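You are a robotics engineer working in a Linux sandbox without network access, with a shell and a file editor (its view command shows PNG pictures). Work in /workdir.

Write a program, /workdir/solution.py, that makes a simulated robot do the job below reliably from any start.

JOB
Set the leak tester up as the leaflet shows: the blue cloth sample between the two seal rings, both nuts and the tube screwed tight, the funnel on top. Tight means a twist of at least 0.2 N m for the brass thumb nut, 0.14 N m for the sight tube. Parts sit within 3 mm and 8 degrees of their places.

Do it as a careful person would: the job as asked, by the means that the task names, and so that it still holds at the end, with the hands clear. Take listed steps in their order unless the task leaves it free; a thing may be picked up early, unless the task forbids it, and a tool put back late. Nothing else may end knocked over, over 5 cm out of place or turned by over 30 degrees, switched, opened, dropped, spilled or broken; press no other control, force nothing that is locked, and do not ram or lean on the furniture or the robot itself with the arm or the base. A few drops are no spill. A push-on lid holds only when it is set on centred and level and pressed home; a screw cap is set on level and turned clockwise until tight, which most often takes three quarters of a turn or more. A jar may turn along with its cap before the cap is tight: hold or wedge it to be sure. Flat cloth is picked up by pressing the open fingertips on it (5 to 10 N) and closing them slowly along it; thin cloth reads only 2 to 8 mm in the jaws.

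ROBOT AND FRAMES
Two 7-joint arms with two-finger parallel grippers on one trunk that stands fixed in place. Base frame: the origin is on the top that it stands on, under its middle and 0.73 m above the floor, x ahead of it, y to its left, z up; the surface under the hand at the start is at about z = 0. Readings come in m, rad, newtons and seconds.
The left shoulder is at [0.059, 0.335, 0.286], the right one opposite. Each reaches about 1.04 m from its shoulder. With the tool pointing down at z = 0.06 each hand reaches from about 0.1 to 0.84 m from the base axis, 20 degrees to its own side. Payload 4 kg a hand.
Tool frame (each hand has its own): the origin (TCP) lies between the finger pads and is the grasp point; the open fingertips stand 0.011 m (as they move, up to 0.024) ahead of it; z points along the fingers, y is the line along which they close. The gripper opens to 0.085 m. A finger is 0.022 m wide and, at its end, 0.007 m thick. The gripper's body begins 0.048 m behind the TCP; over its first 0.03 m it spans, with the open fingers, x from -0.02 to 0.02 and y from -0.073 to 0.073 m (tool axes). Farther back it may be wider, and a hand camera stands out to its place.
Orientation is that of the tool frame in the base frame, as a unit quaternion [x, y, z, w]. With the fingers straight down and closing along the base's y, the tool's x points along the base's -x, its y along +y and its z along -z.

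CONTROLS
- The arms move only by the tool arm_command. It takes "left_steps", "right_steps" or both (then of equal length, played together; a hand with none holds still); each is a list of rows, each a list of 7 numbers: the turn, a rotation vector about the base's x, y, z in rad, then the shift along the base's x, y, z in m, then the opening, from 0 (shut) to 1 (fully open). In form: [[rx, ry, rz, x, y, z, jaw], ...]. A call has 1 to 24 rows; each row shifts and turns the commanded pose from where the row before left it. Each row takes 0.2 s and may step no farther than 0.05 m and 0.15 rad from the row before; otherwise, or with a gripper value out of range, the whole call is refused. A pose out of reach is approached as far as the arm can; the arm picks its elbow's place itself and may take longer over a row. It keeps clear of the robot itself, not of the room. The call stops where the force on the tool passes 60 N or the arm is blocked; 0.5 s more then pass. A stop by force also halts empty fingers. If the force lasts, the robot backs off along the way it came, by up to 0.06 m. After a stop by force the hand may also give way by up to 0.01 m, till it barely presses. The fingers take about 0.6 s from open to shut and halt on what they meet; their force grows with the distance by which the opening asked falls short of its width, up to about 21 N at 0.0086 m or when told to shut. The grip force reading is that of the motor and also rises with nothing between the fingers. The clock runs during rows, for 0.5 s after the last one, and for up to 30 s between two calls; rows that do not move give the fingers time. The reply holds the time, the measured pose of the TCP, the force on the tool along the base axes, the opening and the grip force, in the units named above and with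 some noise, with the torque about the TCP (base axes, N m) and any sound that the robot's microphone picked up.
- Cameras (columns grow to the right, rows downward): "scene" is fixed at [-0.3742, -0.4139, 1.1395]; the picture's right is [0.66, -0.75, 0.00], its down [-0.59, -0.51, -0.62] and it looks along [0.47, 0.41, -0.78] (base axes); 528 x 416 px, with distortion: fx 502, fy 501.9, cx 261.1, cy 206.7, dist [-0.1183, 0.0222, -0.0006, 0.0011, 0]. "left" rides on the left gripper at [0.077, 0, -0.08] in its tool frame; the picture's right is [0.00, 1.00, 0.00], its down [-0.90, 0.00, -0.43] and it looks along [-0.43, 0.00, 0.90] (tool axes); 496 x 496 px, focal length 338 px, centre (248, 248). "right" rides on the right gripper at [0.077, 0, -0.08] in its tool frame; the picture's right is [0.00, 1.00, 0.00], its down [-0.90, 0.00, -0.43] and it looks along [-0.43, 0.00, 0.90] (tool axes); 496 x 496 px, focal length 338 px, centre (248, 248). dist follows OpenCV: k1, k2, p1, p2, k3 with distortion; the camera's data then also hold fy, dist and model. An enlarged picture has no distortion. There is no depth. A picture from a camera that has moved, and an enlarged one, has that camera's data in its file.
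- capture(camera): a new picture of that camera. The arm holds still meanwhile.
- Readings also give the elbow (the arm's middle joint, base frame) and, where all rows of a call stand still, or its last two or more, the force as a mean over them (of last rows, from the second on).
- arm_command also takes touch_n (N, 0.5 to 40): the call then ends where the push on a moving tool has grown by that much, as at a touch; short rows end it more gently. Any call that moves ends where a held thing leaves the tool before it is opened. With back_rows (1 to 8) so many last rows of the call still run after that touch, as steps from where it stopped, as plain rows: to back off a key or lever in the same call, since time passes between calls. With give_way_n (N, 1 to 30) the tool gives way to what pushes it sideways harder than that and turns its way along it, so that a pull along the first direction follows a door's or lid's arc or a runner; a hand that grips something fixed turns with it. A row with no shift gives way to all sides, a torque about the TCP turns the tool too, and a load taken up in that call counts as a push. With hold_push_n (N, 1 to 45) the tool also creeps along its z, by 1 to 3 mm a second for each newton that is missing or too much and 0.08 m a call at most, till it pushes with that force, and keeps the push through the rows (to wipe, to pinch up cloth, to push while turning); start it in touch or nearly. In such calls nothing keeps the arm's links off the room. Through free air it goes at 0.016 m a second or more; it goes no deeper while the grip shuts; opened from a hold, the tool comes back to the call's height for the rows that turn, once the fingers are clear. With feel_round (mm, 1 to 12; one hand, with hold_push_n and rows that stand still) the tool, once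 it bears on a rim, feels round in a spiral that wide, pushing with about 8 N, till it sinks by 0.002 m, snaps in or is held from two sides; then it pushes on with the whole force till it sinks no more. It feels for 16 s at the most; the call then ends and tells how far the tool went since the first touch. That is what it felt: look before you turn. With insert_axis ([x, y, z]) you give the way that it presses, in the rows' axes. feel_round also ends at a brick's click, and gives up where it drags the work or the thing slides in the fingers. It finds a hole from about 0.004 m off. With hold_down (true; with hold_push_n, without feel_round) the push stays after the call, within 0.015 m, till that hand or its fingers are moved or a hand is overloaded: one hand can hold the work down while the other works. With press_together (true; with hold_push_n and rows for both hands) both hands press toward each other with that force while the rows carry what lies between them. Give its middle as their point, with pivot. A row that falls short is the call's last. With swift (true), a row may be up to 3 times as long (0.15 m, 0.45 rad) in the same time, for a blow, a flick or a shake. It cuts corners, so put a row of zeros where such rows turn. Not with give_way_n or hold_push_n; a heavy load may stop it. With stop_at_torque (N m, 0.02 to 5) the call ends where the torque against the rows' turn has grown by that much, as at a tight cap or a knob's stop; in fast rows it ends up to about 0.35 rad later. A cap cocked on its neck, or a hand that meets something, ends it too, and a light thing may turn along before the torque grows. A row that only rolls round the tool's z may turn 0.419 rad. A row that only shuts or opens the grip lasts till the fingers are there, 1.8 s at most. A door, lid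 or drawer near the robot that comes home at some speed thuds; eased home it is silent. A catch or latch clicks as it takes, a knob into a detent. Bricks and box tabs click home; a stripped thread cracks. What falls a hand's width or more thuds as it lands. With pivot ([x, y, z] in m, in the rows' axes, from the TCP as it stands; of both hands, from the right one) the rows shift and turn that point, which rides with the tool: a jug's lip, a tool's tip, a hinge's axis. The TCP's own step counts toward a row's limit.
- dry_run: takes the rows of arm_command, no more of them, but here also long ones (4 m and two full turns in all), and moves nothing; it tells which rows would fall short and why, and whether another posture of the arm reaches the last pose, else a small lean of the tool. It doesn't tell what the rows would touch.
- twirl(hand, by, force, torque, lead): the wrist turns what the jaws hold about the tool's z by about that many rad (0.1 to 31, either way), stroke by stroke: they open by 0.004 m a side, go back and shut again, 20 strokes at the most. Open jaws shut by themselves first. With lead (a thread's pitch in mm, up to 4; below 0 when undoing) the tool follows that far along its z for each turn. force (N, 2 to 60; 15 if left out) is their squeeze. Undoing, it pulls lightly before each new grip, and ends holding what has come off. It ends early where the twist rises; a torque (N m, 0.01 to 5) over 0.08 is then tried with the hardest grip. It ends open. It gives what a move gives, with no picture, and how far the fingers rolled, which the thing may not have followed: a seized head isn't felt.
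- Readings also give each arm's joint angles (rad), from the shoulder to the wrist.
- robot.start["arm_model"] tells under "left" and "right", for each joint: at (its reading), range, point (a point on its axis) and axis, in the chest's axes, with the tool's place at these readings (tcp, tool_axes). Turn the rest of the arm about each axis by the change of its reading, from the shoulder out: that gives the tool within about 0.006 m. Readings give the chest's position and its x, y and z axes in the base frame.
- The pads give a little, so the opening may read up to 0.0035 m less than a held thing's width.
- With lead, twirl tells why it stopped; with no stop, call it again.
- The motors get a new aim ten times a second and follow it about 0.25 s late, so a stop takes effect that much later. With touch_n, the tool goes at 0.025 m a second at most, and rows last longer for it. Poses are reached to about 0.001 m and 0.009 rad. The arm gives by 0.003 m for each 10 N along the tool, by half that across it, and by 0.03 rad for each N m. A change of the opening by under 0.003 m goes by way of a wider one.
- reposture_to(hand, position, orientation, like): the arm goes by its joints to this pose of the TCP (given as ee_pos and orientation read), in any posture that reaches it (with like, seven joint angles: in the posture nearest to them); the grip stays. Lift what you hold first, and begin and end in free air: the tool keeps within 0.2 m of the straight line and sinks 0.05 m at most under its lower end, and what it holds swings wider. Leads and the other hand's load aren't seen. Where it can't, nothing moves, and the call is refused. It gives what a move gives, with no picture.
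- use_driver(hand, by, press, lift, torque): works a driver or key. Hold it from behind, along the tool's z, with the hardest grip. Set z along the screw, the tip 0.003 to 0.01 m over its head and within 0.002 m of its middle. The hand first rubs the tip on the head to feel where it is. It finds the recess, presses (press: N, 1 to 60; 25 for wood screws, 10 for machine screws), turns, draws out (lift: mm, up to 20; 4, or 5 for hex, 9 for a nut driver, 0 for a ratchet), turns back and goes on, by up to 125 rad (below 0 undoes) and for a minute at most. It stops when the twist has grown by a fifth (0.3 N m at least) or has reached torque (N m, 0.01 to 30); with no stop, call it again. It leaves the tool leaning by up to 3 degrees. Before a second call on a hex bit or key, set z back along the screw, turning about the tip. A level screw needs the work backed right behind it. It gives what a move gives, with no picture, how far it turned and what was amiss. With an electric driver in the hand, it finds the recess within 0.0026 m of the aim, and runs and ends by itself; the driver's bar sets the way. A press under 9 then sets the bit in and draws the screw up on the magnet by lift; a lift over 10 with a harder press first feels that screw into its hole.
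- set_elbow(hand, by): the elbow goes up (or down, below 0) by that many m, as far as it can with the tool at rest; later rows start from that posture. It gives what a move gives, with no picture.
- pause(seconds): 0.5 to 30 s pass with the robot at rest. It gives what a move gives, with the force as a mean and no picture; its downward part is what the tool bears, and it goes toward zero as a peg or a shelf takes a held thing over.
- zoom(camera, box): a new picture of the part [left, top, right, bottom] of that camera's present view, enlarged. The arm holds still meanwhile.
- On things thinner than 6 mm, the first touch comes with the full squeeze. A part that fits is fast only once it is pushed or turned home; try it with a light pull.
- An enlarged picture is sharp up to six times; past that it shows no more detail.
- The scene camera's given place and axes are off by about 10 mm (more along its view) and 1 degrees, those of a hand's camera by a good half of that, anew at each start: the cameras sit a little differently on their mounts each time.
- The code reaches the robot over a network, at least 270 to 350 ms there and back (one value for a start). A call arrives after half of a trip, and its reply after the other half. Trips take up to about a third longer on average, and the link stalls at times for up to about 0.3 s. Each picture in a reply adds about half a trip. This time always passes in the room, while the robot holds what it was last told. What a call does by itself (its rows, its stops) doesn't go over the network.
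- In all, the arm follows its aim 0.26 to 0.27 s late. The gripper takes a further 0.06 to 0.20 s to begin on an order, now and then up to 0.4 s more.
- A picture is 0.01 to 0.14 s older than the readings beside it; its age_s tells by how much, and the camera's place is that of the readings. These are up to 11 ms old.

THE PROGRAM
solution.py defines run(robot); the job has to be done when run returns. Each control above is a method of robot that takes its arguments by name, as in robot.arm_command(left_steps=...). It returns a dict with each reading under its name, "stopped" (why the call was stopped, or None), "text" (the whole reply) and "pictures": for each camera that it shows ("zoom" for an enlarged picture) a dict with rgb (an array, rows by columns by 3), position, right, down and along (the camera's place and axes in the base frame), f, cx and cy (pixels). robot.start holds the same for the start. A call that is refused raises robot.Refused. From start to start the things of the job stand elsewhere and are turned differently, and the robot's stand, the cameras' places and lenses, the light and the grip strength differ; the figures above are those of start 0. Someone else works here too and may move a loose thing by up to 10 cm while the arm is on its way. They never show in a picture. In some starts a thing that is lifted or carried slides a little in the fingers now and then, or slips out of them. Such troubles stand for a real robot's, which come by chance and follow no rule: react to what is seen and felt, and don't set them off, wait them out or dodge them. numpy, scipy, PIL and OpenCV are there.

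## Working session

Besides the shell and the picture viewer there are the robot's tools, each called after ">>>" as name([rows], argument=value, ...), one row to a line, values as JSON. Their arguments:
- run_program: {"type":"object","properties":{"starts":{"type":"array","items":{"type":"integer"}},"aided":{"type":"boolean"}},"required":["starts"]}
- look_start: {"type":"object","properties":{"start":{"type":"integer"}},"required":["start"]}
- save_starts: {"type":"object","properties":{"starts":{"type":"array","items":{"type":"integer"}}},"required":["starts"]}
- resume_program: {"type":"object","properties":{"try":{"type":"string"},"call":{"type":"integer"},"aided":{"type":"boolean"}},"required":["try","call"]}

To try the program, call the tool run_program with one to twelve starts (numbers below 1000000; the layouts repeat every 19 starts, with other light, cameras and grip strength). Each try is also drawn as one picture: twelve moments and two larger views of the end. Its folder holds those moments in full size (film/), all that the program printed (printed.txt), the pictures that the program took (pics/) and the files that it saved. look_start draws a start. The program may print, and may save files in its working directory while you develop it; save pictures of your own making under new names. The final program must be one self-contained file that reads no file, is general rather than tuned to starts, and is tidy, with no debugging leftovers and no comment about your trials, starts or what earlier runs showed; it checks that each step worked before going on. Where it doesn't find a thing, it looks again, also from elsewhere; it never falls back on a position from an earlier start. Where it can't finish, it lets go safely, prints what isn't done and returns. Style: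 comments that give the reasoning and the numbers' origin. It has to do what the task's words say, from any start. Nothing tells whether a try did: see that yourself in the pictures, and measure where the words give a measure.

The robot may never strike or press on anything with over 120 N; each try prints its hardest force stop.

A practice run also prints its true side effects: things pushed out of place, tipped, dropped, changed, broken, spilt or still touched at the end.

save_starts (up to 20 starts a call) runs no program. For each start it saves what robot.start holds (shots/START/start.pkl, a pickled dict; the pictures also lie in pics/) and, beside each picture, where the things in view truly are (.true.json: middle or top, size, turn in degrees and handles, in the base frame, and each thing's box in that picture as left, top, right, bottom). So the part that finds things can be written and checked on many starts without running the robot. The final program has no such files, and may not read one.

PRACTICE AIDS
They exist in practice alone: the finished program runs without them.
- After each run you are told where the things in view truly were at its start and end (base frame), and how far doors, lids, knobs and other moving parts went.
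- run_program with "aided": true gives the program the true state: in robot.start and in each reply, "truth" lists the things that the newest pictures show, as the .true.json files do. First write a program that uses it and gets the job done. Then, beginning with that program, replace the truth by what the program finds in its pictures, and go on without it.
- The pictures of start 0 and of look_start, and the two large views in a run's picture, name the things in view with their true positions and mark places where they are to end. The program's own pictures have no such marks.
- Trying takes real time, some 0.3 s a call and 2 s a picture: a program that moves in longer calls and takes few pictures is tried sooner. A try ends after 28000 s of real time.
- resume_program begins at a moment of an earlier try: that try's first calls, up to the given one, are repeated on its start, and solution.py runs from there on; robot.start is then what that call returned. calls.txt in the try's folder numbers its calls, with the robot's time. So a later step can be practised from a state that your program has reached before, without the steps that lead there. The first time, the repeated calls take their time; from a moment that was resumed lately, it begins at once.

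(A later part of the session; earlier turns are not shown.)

>>> run_program(starts=[20,22,23,24,25,26,27,29,30,32,34,36], aided=true)

```text
start 20: the program ran to its end; ended at 147 s after 77 calls; force stops 0; side effects: none; picture: runs/011_start20/film.png
truly, at the start (base frame, m): tester base middle [0.172, 0.106, 0.049], turned 153.0 degrees; drip cup middle [0.373, -0.077, 0.013], turned 80.0 degrees; spacer post middle [0.445, -0.114, 0.02], turned 73.0 degrees; spacer post middle [0.363, 0.305, 0.02], turned 58.0 degrees; seal ring middle [0.254, -0.19, 0.019], turned -110.0 degrees; seal ring middle [0.205, -0.321, 0.019], turned -110.0 degrees; sample hoop middle [0.23, -0.255, 0.019], turned -110.0 degrees; socket plate middle [0.579, 0.369, 0.011], turned -173.0 degrees; funnel middle [0.283, -0.323, 0.034], turned -110.0 degrees; brass thumb nut middle [0.435, 0.21, 0.007], turned -99.0 degrees; brass thumb nut middle [0.421, 0.15, 0.007], turned -110.0 degrees; sight tube middle [0.324, -0.189, 0.078], turned 138.0 degrees; tester leaflet middle [0.611, 0.058, 0.133], turned -90.0 degrees; parts board middle [0.264, -0.268, 0.014], turned -110.0 degrees
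truly, at the end (base frame, m): tester base middle [0.172, 0.106, 0.049], turned 153.0 degrees; drip cup middle [0.373, -0.077, 0.013], turned 80.0 degrees; spacer post middle [0.445, -0.114, 0.02], turned 73.0 degrees; spacer post middle [0.363, 0.305, 0.02], turned 58.0 degrees; pinned plate middle [0.22, 0.317, 0.011], turned -39.0 degrees; seal ring middle [0.254, -0.19, 0.019], turned -110.0 degrees; seal ring middle [0.205, -0.321, 0.019], turned -110.0 degrees; sample hoop middle [0.23, -0.255, 0.019], turned -110.0 degrees; socket plate middle [0.579, 0.369, 0.011], turned -173.0 degrees; funnel middle [0.283, -0.323, 0.034], turned -110.0 degrees; brass thumb nut middle [0.435, 0.21, 0.007], turned -99.0 degrees; brass thumb nut middle [0.421, 0.15, 0.007], turned -110.0 degrees; sight tube middle [0.324, -0.189, 0.078], turned 138.0 degrees; parts board middle [0.264, -0.268, 0.014], turned -110.0 degrees
calib left 8 [ -3.4   0.3  -1.7  -5.2 -13.1  -1.6] [171.6 106.6   0. ] 0.8
calib right 7 [  1.7   2.  -14.3   0.7   7.3  -2.7] [171.7 106.5   0. ] 0.85

start 22: the program ran to its end; ended at 144 s after 72 calls; force stops 0; side effects: none; picture: runs/011_start22/film.png
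truly, at the start (base frame, m): tester base middle [0.255, 0.097, 0.049], turned -82.0 degrees; drip cup middle [0.21, 0.278, 0.013], turned -85.0 degrees; spacer post middle [0.355, 0.254, 0.02], turned 114.0 degrees; pinned plate middle [0.106, 0.518, 0.011], turned 36.0 degrees; seal ring middle [0.178, -0.139, 0.019], turned -60.0 degrees; seal ring middle [0.247, -0.261, 0.019], turned -60.0 degrees; socket plate middle [0.434, 0.483, 0.011], turned 176.0 degrees; funnel middle [0.299, -0.202, 0.034], turned -60.0 degrees; brass thumb nut middle [0.347, 0.303, 0.007], turned -62.0 degrees; brass thumb nut middle [0.376, 0.358, 0.007], turned 83.0 degrees; sight tube middle [0.218, -0.084, 0.078], turned 169.0 degrees; tester leaflet middle [0.516, 0.042, 0.133], turned -87.0 degrees; parts board middle [0.244, -0.182, 0.014], turned -60.0 degrees
truly, at the end (base frame, m): tester base middle [0.255, 0.097, 0.049], turned -82.0 degrees; drip cup middle [0.21, 0.278, 0.013], turned -85.0 degrees; spacer post middle [0.11, 0.121, 0.02], turned -135.0 degrees; spacer post middle [0.355, 0.254, 0.02], turned 114.0 degrees; pinned plate middle [0.106, 0.518, 0.011], turned 36.0 degrees; seal ring middle [0.178, -0.139, 0.019], turned -60.0 degrees; seal ring middle [0.247, -0.261, 0.019], turned -60.0 degrees; socket plate middle [0.434, 0.483, 0.011], turned 176.0 degrees; funnel middle [0.299, -0.202, 0.034], turned -60.0 degrees; brass thumb nut middle [0.347, 0.303, 0.007], turned -62.0 degrees; brass thumb nut middle [0.376, 0.358, 0.007], turned 83.0 degrees; sight tube middle [0.218, -0.084, 0.078], turned 169.0 degrees; parts board middle [0.244, -0.182, 0.014], turned -60.0 degrees
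calib left 8 [-0.9  2.8 -1.9 -0.5 10.5  0.4] [255.5  96.8   0. ] 0.86
calib right 7 [-3.4 -2.4 -1.9 -5.9 11.4  0.7] [255.7  96.8   0. ] 0.87
no lookout 0 0.3
no lookout 0 -0.3

start 23: the program ran to its end; ended at 148 s after 76 calls; force stops 0; side effects: none; picture: runs/011_start23/film.png
truly, at the start (base frame, m): tester base middle [0.37, 0.226, 0.049], turned 98.0 degrees; drip cup middle [0.399, 0.037, 0.013], turned 137.0 degrees; spacer post middle [0.571, 0.473, 0.02], turned -133.0 degrees; seal ring middle [0.332, -0.082, 0.019], turned -92.0 degrees; seal ring middle [0.328, -0.222, 0.019], turned -92.0 degrees; sample hoop middle [0.33, -0.152, 0.019], turned -92.0 degrees; socket plate middle [0.384, 0.482, 0.011], turned 62.0 degrees; funnel middle [0.444, -0.278, 0.019], turned -127.0 degrees; brass thumb nut middle [0.484, 0.166, 0.007], turned -75.0 degrees; brass thumb nut middle [0.479, 0.257, 0.007], turned -105.0 degrees; sight tube middle [0.405, -0.109, 0.078], turned -92.0 degrees; tester leaflet middle [0.62, 0.14, 0.133], turned -92.0 degrees; parts board middle [0.366, -0.153, 0.014], turned -92.0 degrees
truly, at the end (base frame, m): tester base middle [0.37, 0.226, 0.049], turned 98.0 degrees; drip cup middle [0.399, 0.037, 0.013], turned 137.0 degrees; spacer post middle [0.173, 0.269, 0.02], turned 99.0 degrees; pinned plate middle [0.158, 0.437, 0.011], turned 75.0 degrees; seal ring middle [0.332, -0.082, 0.019], turned -92.0 degrees; seal ring middle [0.328, -0.222, 0.019], turned -92.0 degrees; sample hoop middle [0.33, -0.152, 0.019], turned -92.0 degrees; socket plate middle [0.384, 0.482, 0.011], turned 62.0 degrees; funnel middle [0.444, -0.278, 0.019], turned -127.0 degrees; brass thumb nut middle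 [0.484, 0.166, 0.007], turned -75.0 degrees; brass thumb nut middle [0.479, 0.257, 0.007], turned -105.0 degrees; sight tube middle [0.405, -0.109, 0.078], turned -92.0 degrees; parts board middle [0.366, -0.153, 0.014], turned -92.0 degrees
calib left 8 [-4.   0.5  4.8 -0.6 -3.4  6.5] [370.5 226.3   0. ] 0.81
calib right 7 [ 0.1 -0.2 -1.9  8.  -1.6 -6.6] [370.5 226.3   0. ] 0.88

start 24: the program ran to its end; ended at 150 s after 77 calls; force stops 0; side effects: none; picture: runs/011_start24/film.png
truly, at the start (base frame, m): tester base middle [0.243, 0.128, 0.049], turned -81.0 degrees; drip cup middle [0.447, -0.099, 0.013], turned -99.0 degrees; spacer post middle [0.131, 0.238, 0.02], turned -64.0 degrees; spacer post middle [0.195, 0.309, 0.02], turned -174.0 degrees; pinned plate middle [0.335, 0.358, 0.011], turned -97.0 degrees; seal ring middle [0.284, -0.1, 0.019], turned -107.0 degrees; seal ring middle [0.243, -0.234, 0.019], turned -107.0 degrees; sample hoop middle [0.263, -0.167, 0.019], turned -107.0 degrees; socket plate middle [0.465, 0.374, 0.011], turned 41.0 degrees; funnel middle [0.308, -0.283, 0.03], turned -59.0 degrees; brass thumb nut middle [0.462, 0.14, 0.007], turned 60.0 degrees; brass thumb nut middle [0.478, 0.243, 0.007], turned -175.0 degrees; sight tube middle [0.383, -0.004, 0.015], turned 163.0 degrees; parts board middle [0.298, -0.178, 0.014], turned -107.0 degrees; tester leaflet middle [0.619, 0.03, 0.133], turned -90.0 degrees
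truly, at the end (base frame, m): tester base middle [0.243, 0.128, 0.049], turned -81.0 degrees; drip cup middle [0.447, -0.099, 0.013], turned -99.0 degrees; spacer post middle [0.131, 0.238, 0.02], turned -64.0 degrees; spacer post middle [0.195, 0.309, 0.02], turned -174.0 degrees; pinned plate middle [0.335, 0.358, 0.011], turned -97.0 degrees; seal ring middle [0.284, -0.1, 0.019], turned -107.0 degrees; seal ring middle [0.243, -0.234, 0.019], turned -107.0 degrees; sample hoop middle [0.263, -0.167, 0.019], turned -107.0 degrees; socket plate middle [0.465, 0.374, 0.011], turned 41.0 degrees; funnel middle [0.308, -0.283, 0.03], turned -59.0 degrees; brass thumb nut middle [0.462, 0.14, 0.007], turned 60.0 degrees; brass thumb nut middle [0.478, 0.243, 0.007], turned -175.0 degrees; sight tube middle [0.383, -0.004, 0.015], turned 163.0 degrees; parts board middle [0.298, -0.178, 0.014], turned -107.0 degrees
calib left 8 [-3.3 -0.7  1.1 -3.8  3.6 -3.6] [243.2 128.2   0. ] 0.87
calib right 7 [ 1.4  3.2  1.  10.1  8.1 -0.8] [243.3 128.4   0. ] 0.88

start 25: the program ran to its end; ended at 138 s after 72 calls; force stops 0; side effects: none; picture: runs/011_start25/film.png
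truly, at the start (base frame, m): tester base middle [0.197, 0.167, 0.049], turned -73.0 degrees; drip cup middle [0.275, 0.348, 0.013], turned 48.0 degrees; spacer post middle [0.355, 0.089, 0.02], turned 26.0 degrees; spacer post middle [0.344, 0.231, 0.02], turned 23.0 degrees; pinned plate middle [0.221, 0.496, 0.011], turned -115.0 degrees; seal ring middle [0.202, -0.082, 0.019], turned -82.0 degrees; seal ring middle [0.223, -0.221, 0.019], turned -82.0 degrees; sample hoop middle [0.212, -0.152, 0.019], turned -82.0 degrees; socket plate middle [0.068, 0.541, 0.011], turned -85.0 degrees; funnel middle [0.295, -0.229, 0.03], turned -162.0 degrees; brass thumb nut middle [0.354, 0.291, 0.007], turned -89.0 degrees; brass thumb nut middle [0.37, 0.348, 0.007], turned -100.0 degrees; sight tube middle [0.321, 0.048, 0.015], turned -178.0 degrees; tester leaflet middle [0.519, 0.13, 0.133], turned -90.0 degrees; parts board middle [0.249, -0.146, 0.014], turned -82.0 degrees
truly, at the end (base frame, m): tester base middle [0.197, 0.167, 0.049], turned -73.0 degrees; drip cup middle [0.275, 0.348, 0.013], turned 48.0 degrees; spacer post middle [0.355, 0.089, 0.02], turned 26.0 degrees; spacer post middle [0.344, 0.231, 0.02], turned 23.0 degrees; pinned plate middle [0.221, 0.496, 0.011], turned -115.0 degrees; seal ring middle [0.202, -0.082, 0.019], turned -82.0 degrees; seal ring middle [0.223, -0.221, 0.019], turned -82.0 degrees; sample hoop middle [0.212, -0.152, 0.019], turned -82.0 degrees; socket plate middle [0.068, 0.541, 0.011], turned -85.0 degrees; funnel middle [0.295, -0.229, 0.03], turned -162.0 degrees; brass thumb nut middle [0.354, 0.291, 0.007], turned -89.0 degrees; brass thumb nut middle [0.37, 0.348, 0.007], turned -100.0 degrees; sight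 tube middle [0.321, 0.048, 0.015], turned -178.0 degrees
calib left 8 [-2.6  1.4 -0.3 -1.  -7.1  2.4] [196.5 166.7   0. ] 0.9
calib right 7 [ 1.3 -0.   6.6 -0.   7.5  9.9] [196.7 166.8   0. ] 0.88
no lookout 0 0.3
no lookout 0 -0.3

start 26: the program ran to its end; ended at 120 s after 64 calls; force stops 0; side effects: none; picture: runs/011_start26/film.png
truly, at the start (base frame, m): tester base middle [0.304, 0.138, 0.049], turned 123.0 degrees; drip cup middle [0.675, 0.275, 0.013], turned -77.0 degrees; spacer post middle [0.608, 0.184, 0.02], turned 175.0 degrees; spacer post middle [0.544, 0.185, 0.02], turned -135.0 degrees; pinned plate middle [0.596, 0.397, 0.011], turned -147.0 degrees; seal ring middle [0.128, -0.036, 0.019], turned -132.0 degrees; seal ring middle [0.034, -0.14, 0.019], turned -132.0 degrees; sample hoop middle [0.081, -0.088, 0.019], turned -132.0 degrees; socket plate middle [0.319, 0.46, 0.011], turned -120.0 degrees; funnel middle [0.105, -0.171, 0.034], turned -132.0 degrees; brass thumb nut middle [0.5, 0.13, 0.007], turned -168.0 degrees; brass thumb nut middle [0.528, 0.264, 0.007], turned -133.0 degrees; sight tube middle [0.366, -0.084, 0.015], turned 136.0 degrees; tester leaflet middle [0.518, -0.084, 0.133], turned -134.0 degrees
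truly, at the end (base frame, m): tester base middle [0.304, 0.138, 0.049], turned 123.0 degrees; drip cup middle [0.675, 0.275, 0.013], turned -77.0 degrees; spacer post middle [0.608, 0.184, 0.02], turned 175.0 degrees; spacer post middle [0.544, 0.185, 0.02], turned -135.0 degrees; pinned plate middle [0.596, 0.397, 0.011], turned -147.0 degrees; seal ring middle [0.128, -0.036, 0.019], turned -132.0 degrees; seal ring middle [0.034, -0.14, 0.019], turned -132.0 degrees; sample hoop middle [0.081, -0.088, 0.019], turned -132.0 degrees; socket plate middle [0.319, 0.46, 0.011], turned -120.0 degrees; funnel middle [0.105, -0.171, 0.034], turned -132.0 degrees; brass thumb nut middle [0.528, 0.264, 0.007], turned -133.0 degrees; sight tube middle [0.366, -0.084, 0.015], turned 136.0 degrees; parts board middle [0.108, -0.113, 0.014], turned -132.0 degrees; tester leaflet middle [0.518, -0.084, 0.133], turned -134.0 degrees
no lookout 1 0.1
calib left 8 [ 3.   7.9  5.2  4.4  5.2 -2. ] [303.6 138.    0. ] 0.86
calib right 6 [ 1.8 -6.2 -7.4  8.7  7.1  2. ] [303.8 138.    0. ] 0.87
no lookout 1 0.5
no lookout 1 -0.5

start 27: the program ran to its end; ended at 137 s after 72 calls; force stops 0; side effects: none; picture: runs/011_start27/film.png
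truly, at the start (base frame, m): tester base middle [0.227, 0.062, 0.049], turned 16.0 degrees; drip cup middle [0.136, 0.209, 0.013], turned 97.0 degrees; spacer post middle [0.051, 0.253, 0.02], turned 106.0 degrees; spacer post middle [0.373, 0.218, 0.02], turned 15.0 degrees; pinned plate middle [0.294, 0.332, 0.011], turned -81.0 degrees; seal ring middle [0.211, -0.149, 0.019], turned -103.0 degrees; seal ring middle [0.179, -0.285, 0.019], turned -103.0 degrees; sample hoop middle [0.195, -0.217, 0.019], turned -103.0 degrees; socket plate middle [0.439, 0.469, 0.011], turned -114.0 degrees; funnel middle [0.257, -0.278, 0.034], turned -103.0 degrees; brass thumb nut middle [0.383, 0.061, 0.007], turned -157.0 degrees; brass thumb nut middle [0.304, 0.188, 0.007], turned -114.0 degrees; sight tube middle [0.299, -0.151, 0.078], turned -97.0 degrees; tester leaflet middle [0.519, 0.03, 0.133], turned -90.0 degrees; parts board middle [0.231, -0.225, 0.014], turned -103.0 degrees
truly, at the end (base frame, m): tester base middle [0.227, 0.062, 0.049], turned 16.0 degrees; drip cup middle [0.136, 0.209, 0.013], turned 97.0 degrees; spacer post middle [0.051, 0.253, 0.02], turned 106.0 degrees; spacer post middle [0.373, 0.218, 0.02], turned 15.0 degrees; pinned plate middle [0.294, 0.332, 0.011], turned -81.0 degrees; seal ring middle [0.211, -0.149, 0.019], turned -103.0 degrees; seal ring middle [0.179, -0.285, 0.019], turned -103.0 degrees; sample hoop middle [0.195, -0.217, 0.019], turned -103.0 degrees; socket plate middle [0.439, 0.469, 0.011], turned -114.0 degrees; funnel middle [0.257, -0.278, 0.034], turned -103.0 degrees; brass thumb nut middle [0.383, 0.061, 0.007], turned -157.0 degrees; brass thumb nut middle [0.304, 0.188, 0.007], turned -114.0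 degrees; sight tube middle [0.299, -0.151, 0.078], turned -97.0 degrees; parts board middle [0.231, -0.225, 0.014], turned -103.0 degrees
calib left 8 [-0.5 -3.3  5.8  7.7 -1.6  4.8] [227.   61.7   0. ] 0.84
calib right 7 [ 4.3 -7.1 -7.7 -4.7 10.8 19.7] [227.7  62.8   0. ] 0.59
no lookout 0 0.3
no lookout 0 -0.3

start 29: the program ran to its end; ended at 144 s after 76 calls; force stops 0; side effects: none; picture: runs/011_start29/film.png
truly, at the start (base frame, m): tester base middle [0.349, 0.223, 0.049], turned 76.0 degrees; drip cup middle [0.474, 0.18, 0.013], turned -71.0 degrees; spacer post middle [0.447, 0.505, 0.02], turned 54.0 degrees; spacer post middle [0.205, 0.181, 0.02], turned -153.0 degrees; pinned plate middle [0.179, 0.473, 0.011], turned 44.0 degrees; seal ring middle [0.233, -0.046, 0.019], turned -85.0 degrees; seal ring middle [0.246, -0.185, 0.019], turned -85.0 degrees; sample hoop middle [0.239, -0.116, 0.019], turned -85.0 degrees; socket plate middle [0.301, 0.644, 0.011], turned 23.0 degrees; funnel middle [0.315, -0.187, 0.031], turned -161.0 degrees; brass thumb nut middle [0.375, 0.479, 0.007], turned -166.0 degrees; brass thumb nut middle [0.494, 0.486, 0.007], turned -17.0 degrees; sight tube middle [0.233, 0.078, 0.015], turned -173.0 degrees; tester leaflet middle [0.619, 0.23, 0.133], turned -90.0 degrees; parts board middle [0.275, -0.112, 0.014], turned -85.0 degrees
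truly, at the end (base frame, m): tester base middle [0.349, 0.223, 0.049], turned 76.0 degrees; drip cup middle [0.474, 0.18, 0.013], turned -71.0 degrees; spacer post middle [0.447, 0.505, 0.02], turned 54.0 degrees; spacer post middle [0.205, 0.181, 0.02], turned -153.0 degrees; pinned plate middle [0.179, 0.473, 0.011], turned 44.0 degrees; seal ring middle [0.233, -0.046, 0.019], turned -85.0 degrees; seal ring middle [0.246, -0.185, 0.019], turned -85.0 degrees; sample hoop middle [0.239, -0.116, 0.019], turned -85.0 degrees; socket plate middle [0.301, 0.644, 0.011], turned 23.0 degrees; funnel middle [0.315, -0.187, 0.031], turned -161.0 degrees; brass thumb nut middle [0.375, 0.479, 0.007], turned -166.0 degrees; brass thumb nut middle [0.494, 0.486, 0.007], turned -17.0 degrees; sight tube middle [0.233, 0.078, 0.015], turned -173.0 degrees
calib left 8 [ 1.8  0.6 -1.2  4.6 -0.5  5.7] [349.2 223.2   0. ] 0.87
calib right 7 [-0.1  4.7 -1.9 -7.  -4.6  4.1] [349.2 223.2   0. ] 0.87

start 30: the program ran to its end; ended at 132 s after 69 calls; force stops 0; side effects: none; picture: runs/011_start30/film.png
truly, at the start (base frame, m): tester base middle [0.233, 0.093, 0.049], turned -98.0 degrees; drip cup middle [0.197, 0.506, 0.013], turned -3.0 degrees; spacer post middle [0.107, -0.019, 0.02], turned 70.0 degrees; spacer post middle [0.021, 0.092, 0.02], turned 140.0 degrees; pinned plate middle [0.185, 0.342, 0.011], turned -117.0 degrees; seal ring middle [0.207, -0.092, 0.019], turned -93.0 degrees; seal ring middle [0.201, -0.232, 0.019], turned -93.0 degrees; sample hoop middle [0.204, -0.162, 0.019], turned -93.0 degrees; socket plate middle [0.455, 0.396, 0.011], turned 148.0 degrees; funnel middle [0.276, -0.211, 0.034], turned -93.0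 degrees; brass thumb nut middle [0.29, 0.28, 0.007], turned -58.0 degrees; brass thumb nut middle [0.323, 0.334, 0.007], turned -90.0 degrees; sight tube middle [0.28, -0.121, 0.078], turned -93.0 degrees; tester leaflet middle [0.47, 0.065, 0.133], turned -91.0 degrees; parts board middle [0.241, -0.164, 0.014], turned -93.0 degrees
truly, at the end (base frame, m): tester base middle [0.233, 0.093, 0.049], turned -98.0 degrees; drip cup middle [0.197, 0.506, 0.013], turned -3.0 degrees; spacer post middle [0.107, -0.019, 0.02], turned 70.0 degrees; spacer post middle [0.021, 0.092, 0.02], turned 140.0 degrees; pinned plate middle [0.185, 0.342, 0.011], turned -117.0 degrees; seal ring middle [0.207, -0.092, 0.019], turned -93.0 degrees; seal ring middle [0.201, -0.232, 0.019], turned -93.0 degrees; sample hoop middle [0.204, -0.162, 0.019], turned -93.0 degrees; socket plate middle [0.455, 0.396, 0.011], turned 148.0 degrees; funnel middle [0.276, -0.211, 0.034], turned -93.0 degrees; brass thumb nut middle [0.29, 0.28, 0.007], turned -58.0 degrees; brass thumb nut middle [0.323, 0.334, 0.007], turned -90.0 degrees; sight tube middle [0.28, -0.121, 0.078], turned -93.0 degrees; parts board middle [0.241, -0.164, 0.014], turned -93.0 degrees
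calib left 8 [  3.3   1.4  -4.3 -11.1   3.4   1.1] [232.6  93.5   0. ] 0.81
calib right 7 [-3.1  2.9  9.1 -7.  -1.7  7.9] [232.4  93.2   0. ] 0.87
no lookout 0 0.3
no lookout 0 -0.3
no lookout 1 0.5

start 32: the program ran to its end; ended at 145 s after 77 calls; force stops 0; side effects: none; picture: runs/011_start32/film.png
truly, at the start (base frame, m): tester base middle [0.297, 0.054, 0.049], turned 162.0 degrees; drip cup middle [0.188, 0.267, 0.013], turned 2.0 degrees; spacer post middle [0.283, 0.312, 0.02], turned -122.0 degrees; spacer post middle [0.365, 0.29, 0.02], turned -18.0 degrees; seal ring middle [0.271, -0.133, 0.019], turned -73.0 degrees; seal ring middle [0.313, -0.266, 0.019], turned -73.0 degrees; sample hoop middle [0.292, -0.199, 0.019], turned -73.0 degrees; socket plate middle [0.373, 0.417, 0.011], turned -92.0 degrees; funnel middle [0.408, -0.284, 0.023], turned 46.0 degrees; brass thumb nut middle [0.409, 0.199, 0.007], turned -69.0 degrees; brass thumb nut middle [0.536, 0.38, 0.007], turned -18.0 degrees; sight tube middle [0.346, -0.088, 0.078], turned -138.0 degrees; tester leaflet middle [0.568, 0.127, 0.133], turned -89.0 degrees; parts board middle [0.327, -0.188, 0.014], turned -73.0 degrees
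truly, at the end (base frame, m): tester base middle [0.297, 0.054, 0.049], turned 162.0 degrees; drip cup middle [0.188, 0.267, 0.013], turned 2.0 degrees; spacer post middle [0.283, 0.312, 0.02], turned -122.0 degrees; spacer post middle [0.365, 0.29, 0.02], turned -18.0 degrees; pinned plate middle [0.108, 0.46, 0.011], turned 3.0 degrees; seal ring middle [0.271, -0.133, 0.019], turned -73.0 degrees; seal ring middle [0.313, -0.266, 0.019], turned -73.0 degrees; sample hoop middle [0.292, -0.199, 0.019], turned -73.0 degrees; socket plate middle [0.373, 0.417, 0.011], turned -92.0 degrees; funnel middle [0.408, -0.284, 0.023], turned 46.0 degrees; brass thumb nut middle [0.409, 0.199, 0.007], turned -69.0 degrees; sight tube middle [0.346, -0.088, 0.078], turned -138.0 degrees; parts board middle [0.327, -0.188, 0.014], turned -73.0 degrees
calib left 8 [ -2.2   2.7 -10.1  -7.5  -3.7  -2.8] [297.   54.2   0. ] 0.86
calib right 7 [-2.   1.1 12.1 -4.2  1.8  2.1] [297.2  54.5   0. ] 0.87

start 34: the program ran to its end; ended at 145 s after 75 calls; force stops 0; side effects: none; picture: runs/011_start34/film.png
truly, at the start (base frame, m): tester base middle [0.268, 0.145, 0.049], turned 81.0 degrees; drip cup middle [0.39, 0.464, 0.013], turned -157.0 degrees; spacer post middle [0.397, 0.068, 0.02], turned 119.0 degrees; pinned plate middle [0.31, 0.411, 0.011], turned 90.0 degrees; seal ring middle [0.206, -0.05, 0.019], turned -74.0 degrees; seal ring middle [0.244, -0.185, 0.019], turned -74.0 degrees; sample hoop middle [0.225, -0.118, 0.019], turned -74.0 degrees; socket plate middle [0.468, 0.515, 0.011], turned 97.0 degrees; funnel middle [0.34, -0.2, 0.023], turned -14.0 degrees; brass thumb nut middle [0.382, 0.358, 0.007], turned -77.0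 degrees; brass thumb nut middle [0.435, 0.395, 0.007], turned -90.0 degrees; sight tube middle [0.286, 0.002, 0.078], turned -75.0 degrees; tester leaflet middle [0.565, 0.187, 0.133], turned -91.0 degrees; parts board middle [0.26, -0.108, 0.014], turned -74.0 degrees
truly, at the end (base frame, m): tester base middle [0.268, 0.145, 0.049], turned 81.0 degrees; drip cup middle [0.39, 0.464, 0.013], turned -157.0 degrees; spacer post middle [0.142, 0.436, 0.02], turned -17.0 degrees; spacer post middle [0.397, 0.068, 0.02], turned 119.0 degrees; pinned plate middle [0.31, 0.411, 0.011], turned 90.0 degrees; seal ring middle [0.206, -0.05, 0.019], turned -74.0 degrees; seal ring middle [0.244, -0.185, 0.019], turned -74.0 degrees; sample hoop middle [0.225, -0.118, 0.019], turned -74.0 degrees; socket plate middle [0.468, 0.515, 0.011], turned 97.0 degrees; funnel middle [0.34, -0.2, 0.023], turned -14.0 degrees; brass thumb nut middle [0.382, 0.358, 0.007], turned -77.0 degrees; brass thumb nut middle [0.435, 0.395, 0.007], turned -90.0 degrees; sight tube middle [0.286, 0.002, 0.078], turned -75.0 degrees
calib left 8 [10.5  1.4 -2.6  0.7  4.3  2.8] [267.9 145.4   0. ] 0.84
calib right 7 [-6.1  2.  -0.4  3.8  3.6 -9. ] [268.  145.4   0. ] 0.88

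start 36: the program ran to its end; ended at 145 s after 77 calls; force stops 0; side effects: none; picture: runs/011_start36/film.png
truly, at the start (base frame, m): tester base middle [0.244, 0.035, 0.049], turned 90.0 degrees; drip cup middle [0.49, 0.418, 0.013], turned -149.0 degrees; spacer post middle [0.344, -0.048, 0.02], turned 121.0 degrees; spacer post middle [0.205, 0.287, 0.02], turned -130.0 degrees; pinned plate middle [0.33, 0.465, 0.011], turned 114.0 degrees; seal ring middle [0.312, -0.213, 0.019], turned -111.0 degrees; seal ring middle [0.261, -0.343, 0.019], turned -111.0 degrees; sample hoop middle [0.287, -0.278, 0.019], turned -111.0 degrees; socket plate middle [0.36, 0.224, 0.011], turned -169.0 degrees; funnel middle [0.339, -0.347, 0.034], turned -111.0 degrees; brass thumb nut middle [0.385, 0.086, 0.007], turned 36.0 degrees; brass thumb nut middle [0.454, 0.343, 0.007], turned 20.0 degrees; sight tube middle [0.372, -0.263, 0.078], turned -111.0 degrees; tester leaflet middle [0.621, 0.047, 0.133], turned -90.0 degrees; parts board middle [0.321, -0.291, 0.014], turned -111.0 degrees
truly, at the end (base frame, m): tester base middle [0.244, 0.035, 0.049], turned 90.0 degrees; drip cup middle [0.49, 0.418, 0.013], turned -149.0 degrees; spacer post middle [0.344, -0.048, 0.02], turned 121.0 degrees; spacer post middle [0.205, 0.287, 0.02], turned -130.0 degrees; pinned plate middle [0.33, 0.465, 0.011], turned 114.0 degrees; seal ring middle [0.312, -0.213, 0.019], turned -111.0 degrees; seal ring middle [0.261, -0.343, 0.019], turned -111.0 degrees; sample hoop middle [0.287, -0.278, 0.019], turned -111.0 degrees; socket plate middle [0.36, 0.224, 0.011], turned -169.0 degrees; funnel middle [0.339, -0.347, 0.034], turned -111.0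 degrees; brass thumb nut middle [0.385, 0.086, 0.007], turned 36.0 degrees; brass thumb nut middle [0.454, 0.343, 0.007], turned 20.0 degrees; sight tube middle [0.372, -0.263, 0.078], turned -111.0 degrees; parts board middle [0.321, -0.291, 0.014], turned -111.0 degrees
calib left 8 [ -3.5   1.9 -12.5   2.5   1.2  -7.5] [244.5  34.2   0. ] 0.89
calib right 7 [-7.   2.5 -2.2 -1.8  6.5 -4.6] [244.3  34.5   0. ] 0.87
```

```bash
cd /workdir && wc -l src/*.py dev/*.py && cat mk.sh build.py
```

```text
  182 src/a_geom.py
   63 src/b_parts.py
  171 src/c_vision.py
   65 src/d_find.py
  185 src/e_arm.py
  137 src/f_plan.py
  317 src/g_job.py
   39 dev/cal1.py
   43 dev/cal2.py
   21 dev/d2.py
   40 dev/d3.py
   23 dev/devlog.py
   58 dev/dims.py
   24 dev/e1.py
   45 dev/e2.py
   18 dev/e3.py
   42 dev/e4.py
   35 dev/e5.py
   42 dev/lib0.py
   28 dev/main.py
   31 dev/off.py
   44 dev/r1.py
   28 dev/sv.py
   22 dev/t1.py
    6 dev/t2.py
   62 dev/t3.py
   23 dev/t4.py
   15 dev/t5.py
   15 dev/t6.py
   12 dev/t7.py
 1836 total
#!/bin/bash
cd /workdir; python3 build.py src/a_geom.py src/b_parts.py src/c_vision.py src/d_find.py src/e_arm.py src/f_plan.py src/g_job.py dev/devlog.py ${@:-dev/main.py}
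import sys,re
files=sys.argv[1:]
final='--final' in files
files=[f for f in files if f!='--final']
txt=''.join(open(f).read() for f in files)
if final: txt=''.join(l for l in txt.splitlines(True) if not l.rstrip().endswith('# DEV'))
open('solution.py','w').write(txt)
compile(txt,'solution.py','exec')
```

```bash
cd /workdir && cat src/a_geom.py src/b_parts.py
```

```text
import functools
import itertools
import math
import typing

import cv2
import numpy as np
from scipy.spatial import cKDTree
from scipy.spatial.transform import Rotation

MM = 0.001
X, Y, Z = np.eye(3)


# ---------------------------------------------------------------- geometry

def turn(vector):
    return Rotation.from_rotvec(vector).as_matrix()


def turn_of(R):
    return Rotation.from_matrix(R).as_rotvec()


def length(v):
    return float(np.linalg.norm(v))


def unit(v):
    return v / np.maximum(np.linalg.norm(v, axis=-1, keepdims=True), 1e-12)


def wrap(angle):
    return (angle + math.pi) % (2 * math.pi) - math.pi


def heading(angle):
    return np.array([math.cos(angle), math.sin(angle), 0.0])


def bearing(v):
    return math.atan2(v[1], v[0])


def swing(a, b):
    """The smallest rotation that takes the direction a to b."""
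    axis = np.cross(a, b)
    return turn(unit(axis if length(axis) > 1e-9 else X) * math.atan2(length(axis), a @ b))


class Pose:
    """A frame: origin p, axes in the columns of R."""

    def __init__(self, p=(0, 0, 0), R=np.eye(3)):
        self.p, self.R = np.array(p, float), np.array(R, float)

    def __mul__(self, other):
        return Pose(self.p + self.R @ other.p, self.R @ other.R)

    def __call__(self, points):
        return np.asarray(points) @ self.R.T + self.p

    def local(self, points):
        return (np.asarray(points) - self.p) @ self.R

    def inverse(self):
        return Pose(-self.R.T @ self.p, self.R.T)

    def moved(self, shift, rotation=(0, 0, 0)):
        return Pose(self.p + shift, turn(rotation) @ self.R)

    @property
    def axis(self):
        return self.R[:, 2]

    @property
    def yaw(self):
        return bearing(self.R[:, 0])


def level(x, y, z=0.0, yaw=0.0):
    return Pose((x, y, z), turn(Z * yaw))


class Shape:
    """A solid, given in mm: rounds and bores (x, y, z0, z1, r0, r1) and boxes (x0, x1, y0, y1, z0, z1).

    Above the height clear_from it is transparent.
    """

    def __init__(self, rounds=(), bores=(), boxes=(), clear_from=1000):
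        self.rounds, self.bores, self.boxes = (np.reshape(a, (-1, 6)) * MM for a in (rounds, bores, boxes))
        self.clear_from = clear_from * MM
        spans = [(x - max(r), x + max(r), y - max(r), y + max(r), z0, z1) for x, y, z0, z1, *r in self.rounds]
        spans = np.array(spans + list(self.boxes))
        self.low, self.high = spans[:, ::2].min(0), spans[:, 1::2].max(0)
        self.middle = (self.low + self.high) / 2

    def holds(self, P):
        """Which points lie inside, by 0.1 mm or more so that grazing rays pass."""
        x, y, z = np.moveaxis(P, -1, 0)

        def in_round(cx, cy, z0, z1, r0, r1, more):
            r = r0 + (r1 - r0) * (z - z0) / (z1 - z0) + more
            return (z > z0 - more) & (z < z1 + more) & ((x - cx) ** 2 + (y - cy) ** 2 < r * r)

        inside = np.zeros(x.shape, bool)
        for part in self.rounds:
            inside |= in_round(*part, -0.1 * MM)
        for box in self.boxes:
            inside |= ((P > box[::2] + 0.1 * MM) & (P < box[1::2] - 0.1 * MM)).all(-1)
        for part in self.bores:
            inside &= ~in_round(*part, 0.1 * MM)
        return inside

    def hides(self, P, eye):
        """Which points this solid hides from the eye (all in its own frame)."""
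        ray = unit(eye - P) + 1e-12
        a, b = (self.low - P) / ray, (self.high - P) / ray
        near = np.maximum(np.minimum(a, b).max(1), 0.5 * MM)
        far = np.minimum(np.maximum(a, b).min(1), np.linalg.norm(eye - P, axis=1))
        hidden = far > near
        steps = near[hidden, None] + (far - near)[hidden, None] * np.linspace(0, 1, 40) ** 1.5
        along = P[hidden, None] + ray[hidden, None] * steps[..., None]
        hidden[hidden] = (self.holds(along) & (along[..., 2] < self.clear_from)).any(1)
        return hidden

    def edges(self, eye, step):
        """Points along the edges and silhouettes that the eye sees, and their directions."""
        pieces = []

        def line(a, b):
            a, b = np.array(a), np.array(b)
            n = round(length(b - a) / step)
            pieces.append(np.c_[a + np.outer((np.arange(n) + 0.5) / max(n, 1), b - a), np.tile(unit(b - a), (n, 1))])

        rims = {(x, y, z, r) for x, y, z0, z1, r0, r1 in [*self.rounds, *self.bores] for z, r in ((z0, r0), (z1, r1))}
        for x, y, z, r in sorted(rims):
            a = np.linspace(0, 2 * np.pi, max(8, int(2 * np.pi * r / step)), endpoint=False)
            pieces.append(np.c_[x + r * np.cos(a), y + r * np.sin(a), z + 0 * a, -np.sin(a), np.cos(a), 0 * a])
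        for x, y, z0, z1, r0, r1 in self.rounds:
            d = eye - (x, y, z0)
            grazing = (r0 + (r1 - r0) / (z1 - z0) * d[2]) / max(length(d[:2]), 1e-9)
            for side in (-1, 1) if abs(grazing) < 1 else ():
                out = heading(bearing(d) + side * math.acos(grazing))
                line(out * r0 + (x, y, z0), out * r1 + (x, y, z1))
        for x0, x1, y0, y1, z0, z1 in self.boxes:
            corners = [(x0, y0), (x1, y0), (x1, y1), (x0, y1)]
            for i, z in itertools.product(range(4), {z0, z1}):
                line((*corners[i], z), (*corners[i - 1], z))
        found = np.vstack(pieces)
        found = found[~self.hides(found[:, :3], eye)]
        return found[:, :3], found[:, 3:]

    def skin(self):
        """Points some 5 mm apart on the surface, for clearances."""
        def spread(a, b):
            return np.linspace(a, b, 1 + math.ceil((b - a) / (5 * MM)))

        points = []
        for x, y, z0, z1, r0, r1 in self.rounds:
            for z in spread(z0, z1):
                r = np.interp(z, (z0, z1), (r0, r1))
                points += [heading(a / r) * r + (x, y, z) for a in spread(0, 2 * np.pi * r)]
        for x0, x1, y0, y1, z0, z1 in self.boxes:
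            points += itertools.product(spread(x0, x1), spread(y0, y1), {z0, z1})
        return np.array(points)

    def distance(self, P):
        """From the boxes to the nearest of the points; below 0 where one lies inside."""
        out = np.maximum(self.boxes[:, ::2] - P[:, None], P[:, None] - self.boxes[:, 1::2])
        return (np.linalg.norm(np.maximum(out, 0), axis=2) + np.minimum(out.max(2), 0)).min(initial=1.0)

    def corners(self):
        return np.array([c for b in self.boxes for c in itertools.product(b[:2], b[2:4], b[4:])])

    def crate(self):
        """The box round it."""
        return Shape(boxes=[np.c_[self.low, self.high].ravel() / MM])


# ---------------------------------------------------------------- the things

# All sizes (mm) are measured in enlarged pictures. A part's origin is the middle of its underside.
STUD = 60   # from the base's middle to each stud
HOLES = [(s * STUD, 0, 0, 9, 3.85, 3.85) for s in (-1, 1)]
SHAPES = {
    'base': Shape(boxes=[(-95, 95, -55, 55, 4.8, 14.4)],
                  rounds=[(0, 0, 15, 20.4, 24.9, 24.9)]
                  + [(s * STUD, 0, *r) for s in (-1, 1) for r in ((15, 96, 3, 3), (96, 98, 3, 1.9))],
                  bores=[(0, 0, 15, 20.4, 21.9, 21.9)]),
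    'drip cup': Shape(rounds=[(0, 0, 0, 26, 19.9, 20.5)], bores=[(0, 0, 3, 26, 17, 17.5)]),
    'spacer post': Shape(rounds=[(0, 0, 0, 39.8, 8.95, 8.95)], bores=[(0, 0, 0, 39.8, 3.85, 3.85)]),
    'pinned plate': Shape(boxes=[(-75, 75, -28, 28, 0, 8.8)], bores=HOLES + [(0, 0, 0, 9, 16.1, 16.1)],
                          rounds=[(a * 17.7, b * 17.7, 9, 21, 2, 2) for a in (-1, 1) for b in (-1, 1)]),
    'seal ring': Shape(rounds=[(0, 0, 0.6, 4.5, 22, 22)], bores=[(0, 0, 0.6, 4.5, 15, 15)]),
    'sample hoop': Shape(rounds=[(0, 0, 0.6, 4.6, 22, 22)], bores=[(0, 0, 4.6 - 0.01, 4.6, 19.15, 19.15)]),
    'socket plate': Shape(boxes=[(-75, 75, -28, 28, 0.3, 8.7)], rounds=[(0, 0, 9, 20.5, 19.9, 19.9)],
                          bores=HOLES + [(0, 0, 9, 20.5, 15.6, 15.6), (0, 0, 0, 9, 12.4, 12.4)]),
    'thumb nut': Shape(rounds=[(0, 0, 4.2, 13.9, 13.3, 13.3), (0, 0, 0, 4.2, 8, 8)], bores=[(0, 0, 0, 14, 3.4, 3.4)]),
    'sight tube': Shape(rounds=[(0, 0, 0, 20, 15, 15), (0, 0, 20, 140, 15, 15)], bores=[(0, 0, 20, 140, 12, 12)],
                        clear_from=20),
    'funnel': Shape(rounds=[(0, 0, 0.3, 16, 10.8, 10.8), (0, 0, 16, 34.5, 16.6, 28), (0, 0, 34.5, 44, 28, 28)],
                    bores=[(0, 0, 34.5, 44, 25.5, 25.5), (0, 0, 18.5, 34.5, 7.8, 25.5)]),
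    # With the tube's peg, the funnel's holder and three pedestals.
    'parts board': Shape(boxes=[(-105, 105, -72.4, 72.4, 0, 8)], bores=[(45, 37.5, 12, 28, 12, 12)],
                         rounds=[(-45, 37.5, 8, 22.5, 10.6, 10.6), (45, 37.5, 8, 28, 15.7, 15.7)]
                         + [(x, -36.5, 8, 16, 19, 19) for x in (-70, 0, 70)]),
    # In the plane of the sheet: the card, and the printed panel "from above" with funnel and nuts.
    'leaflet': Shape(boxes=[(-210, 210, 6, 307, -2, 0), (61, 179, 17.5, 86, 0, 0)],
                     rounds=[(x, 51, 0, 0.01, r, r) for x, r in ((82.5, 8.5), (120, 17.5), (157.5, 8.5))]),
    # The robot's own fixed parts, taken generously.
    'column': Shape(rounds=[(0, 0, 0, 360, 50, 50)]),
}
SHEET = turn(X * math.radians(60))      # the leaflet leans back by 30 degrees
LEAFLET_DEPTH = 0.195                   # from its front edge to its prop's foot; the wall is behind that


def fingertip(gap):
    """How far the fingertips stand ahead of the TCP at an opening (felt on the table)."""
    return float(np.interp(gap, (0, 0.025, 0.0424, 0.059, 0.072, 0.0853), (24, 23.8, 22.3, 19.1, 15.7, 11))) * MM


@functools.lru_cache(maxsize=None)
def hand_shape(gap_mm):
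    """The hand in its tool frame, as one hand's camera shows the other."""
    w, tip = gap_mm / 2, fingertip(gap_mm * MM) / MM
    boxes = [(-20, 20, -73, 73, -102, -48),     # knuckles
             (-38, 38, -38, 38, -340, -100),    # palm and wrist
             (38, 96, -15, 15, -126, -82),      # camera on its stalk
             (-58, -26, -18, 18, -120, -84),    # the block opposite
             (28, 74, -50, 50, -166, -138)]     # the wrist's sensor bar
    for half, inner, outer, top, end in ((11, 0, 8, 10, 0), (11, 0, 14, 40, 10), (18, 0, 34, 72, 40)):
        boxes += [(-half, half, *sorted((s * (w + inner), s * (w + outer))), tip - top, tip - end) for s in (-1, 1)]
    return Shape(boxes=boxes)


@functools.lru_cache(maxsize=None)
def fingers_shape(gap_mm):
    """What of the hand its own camera sees, 1 mm larger all round."""
    boxes = hand_shape(gap_mm).boxes[[0, 5, 6, 7, 8, 9, 10]] / MM
    return Shape(boxes=boxes + np.tile((-1, 1), 3))
```

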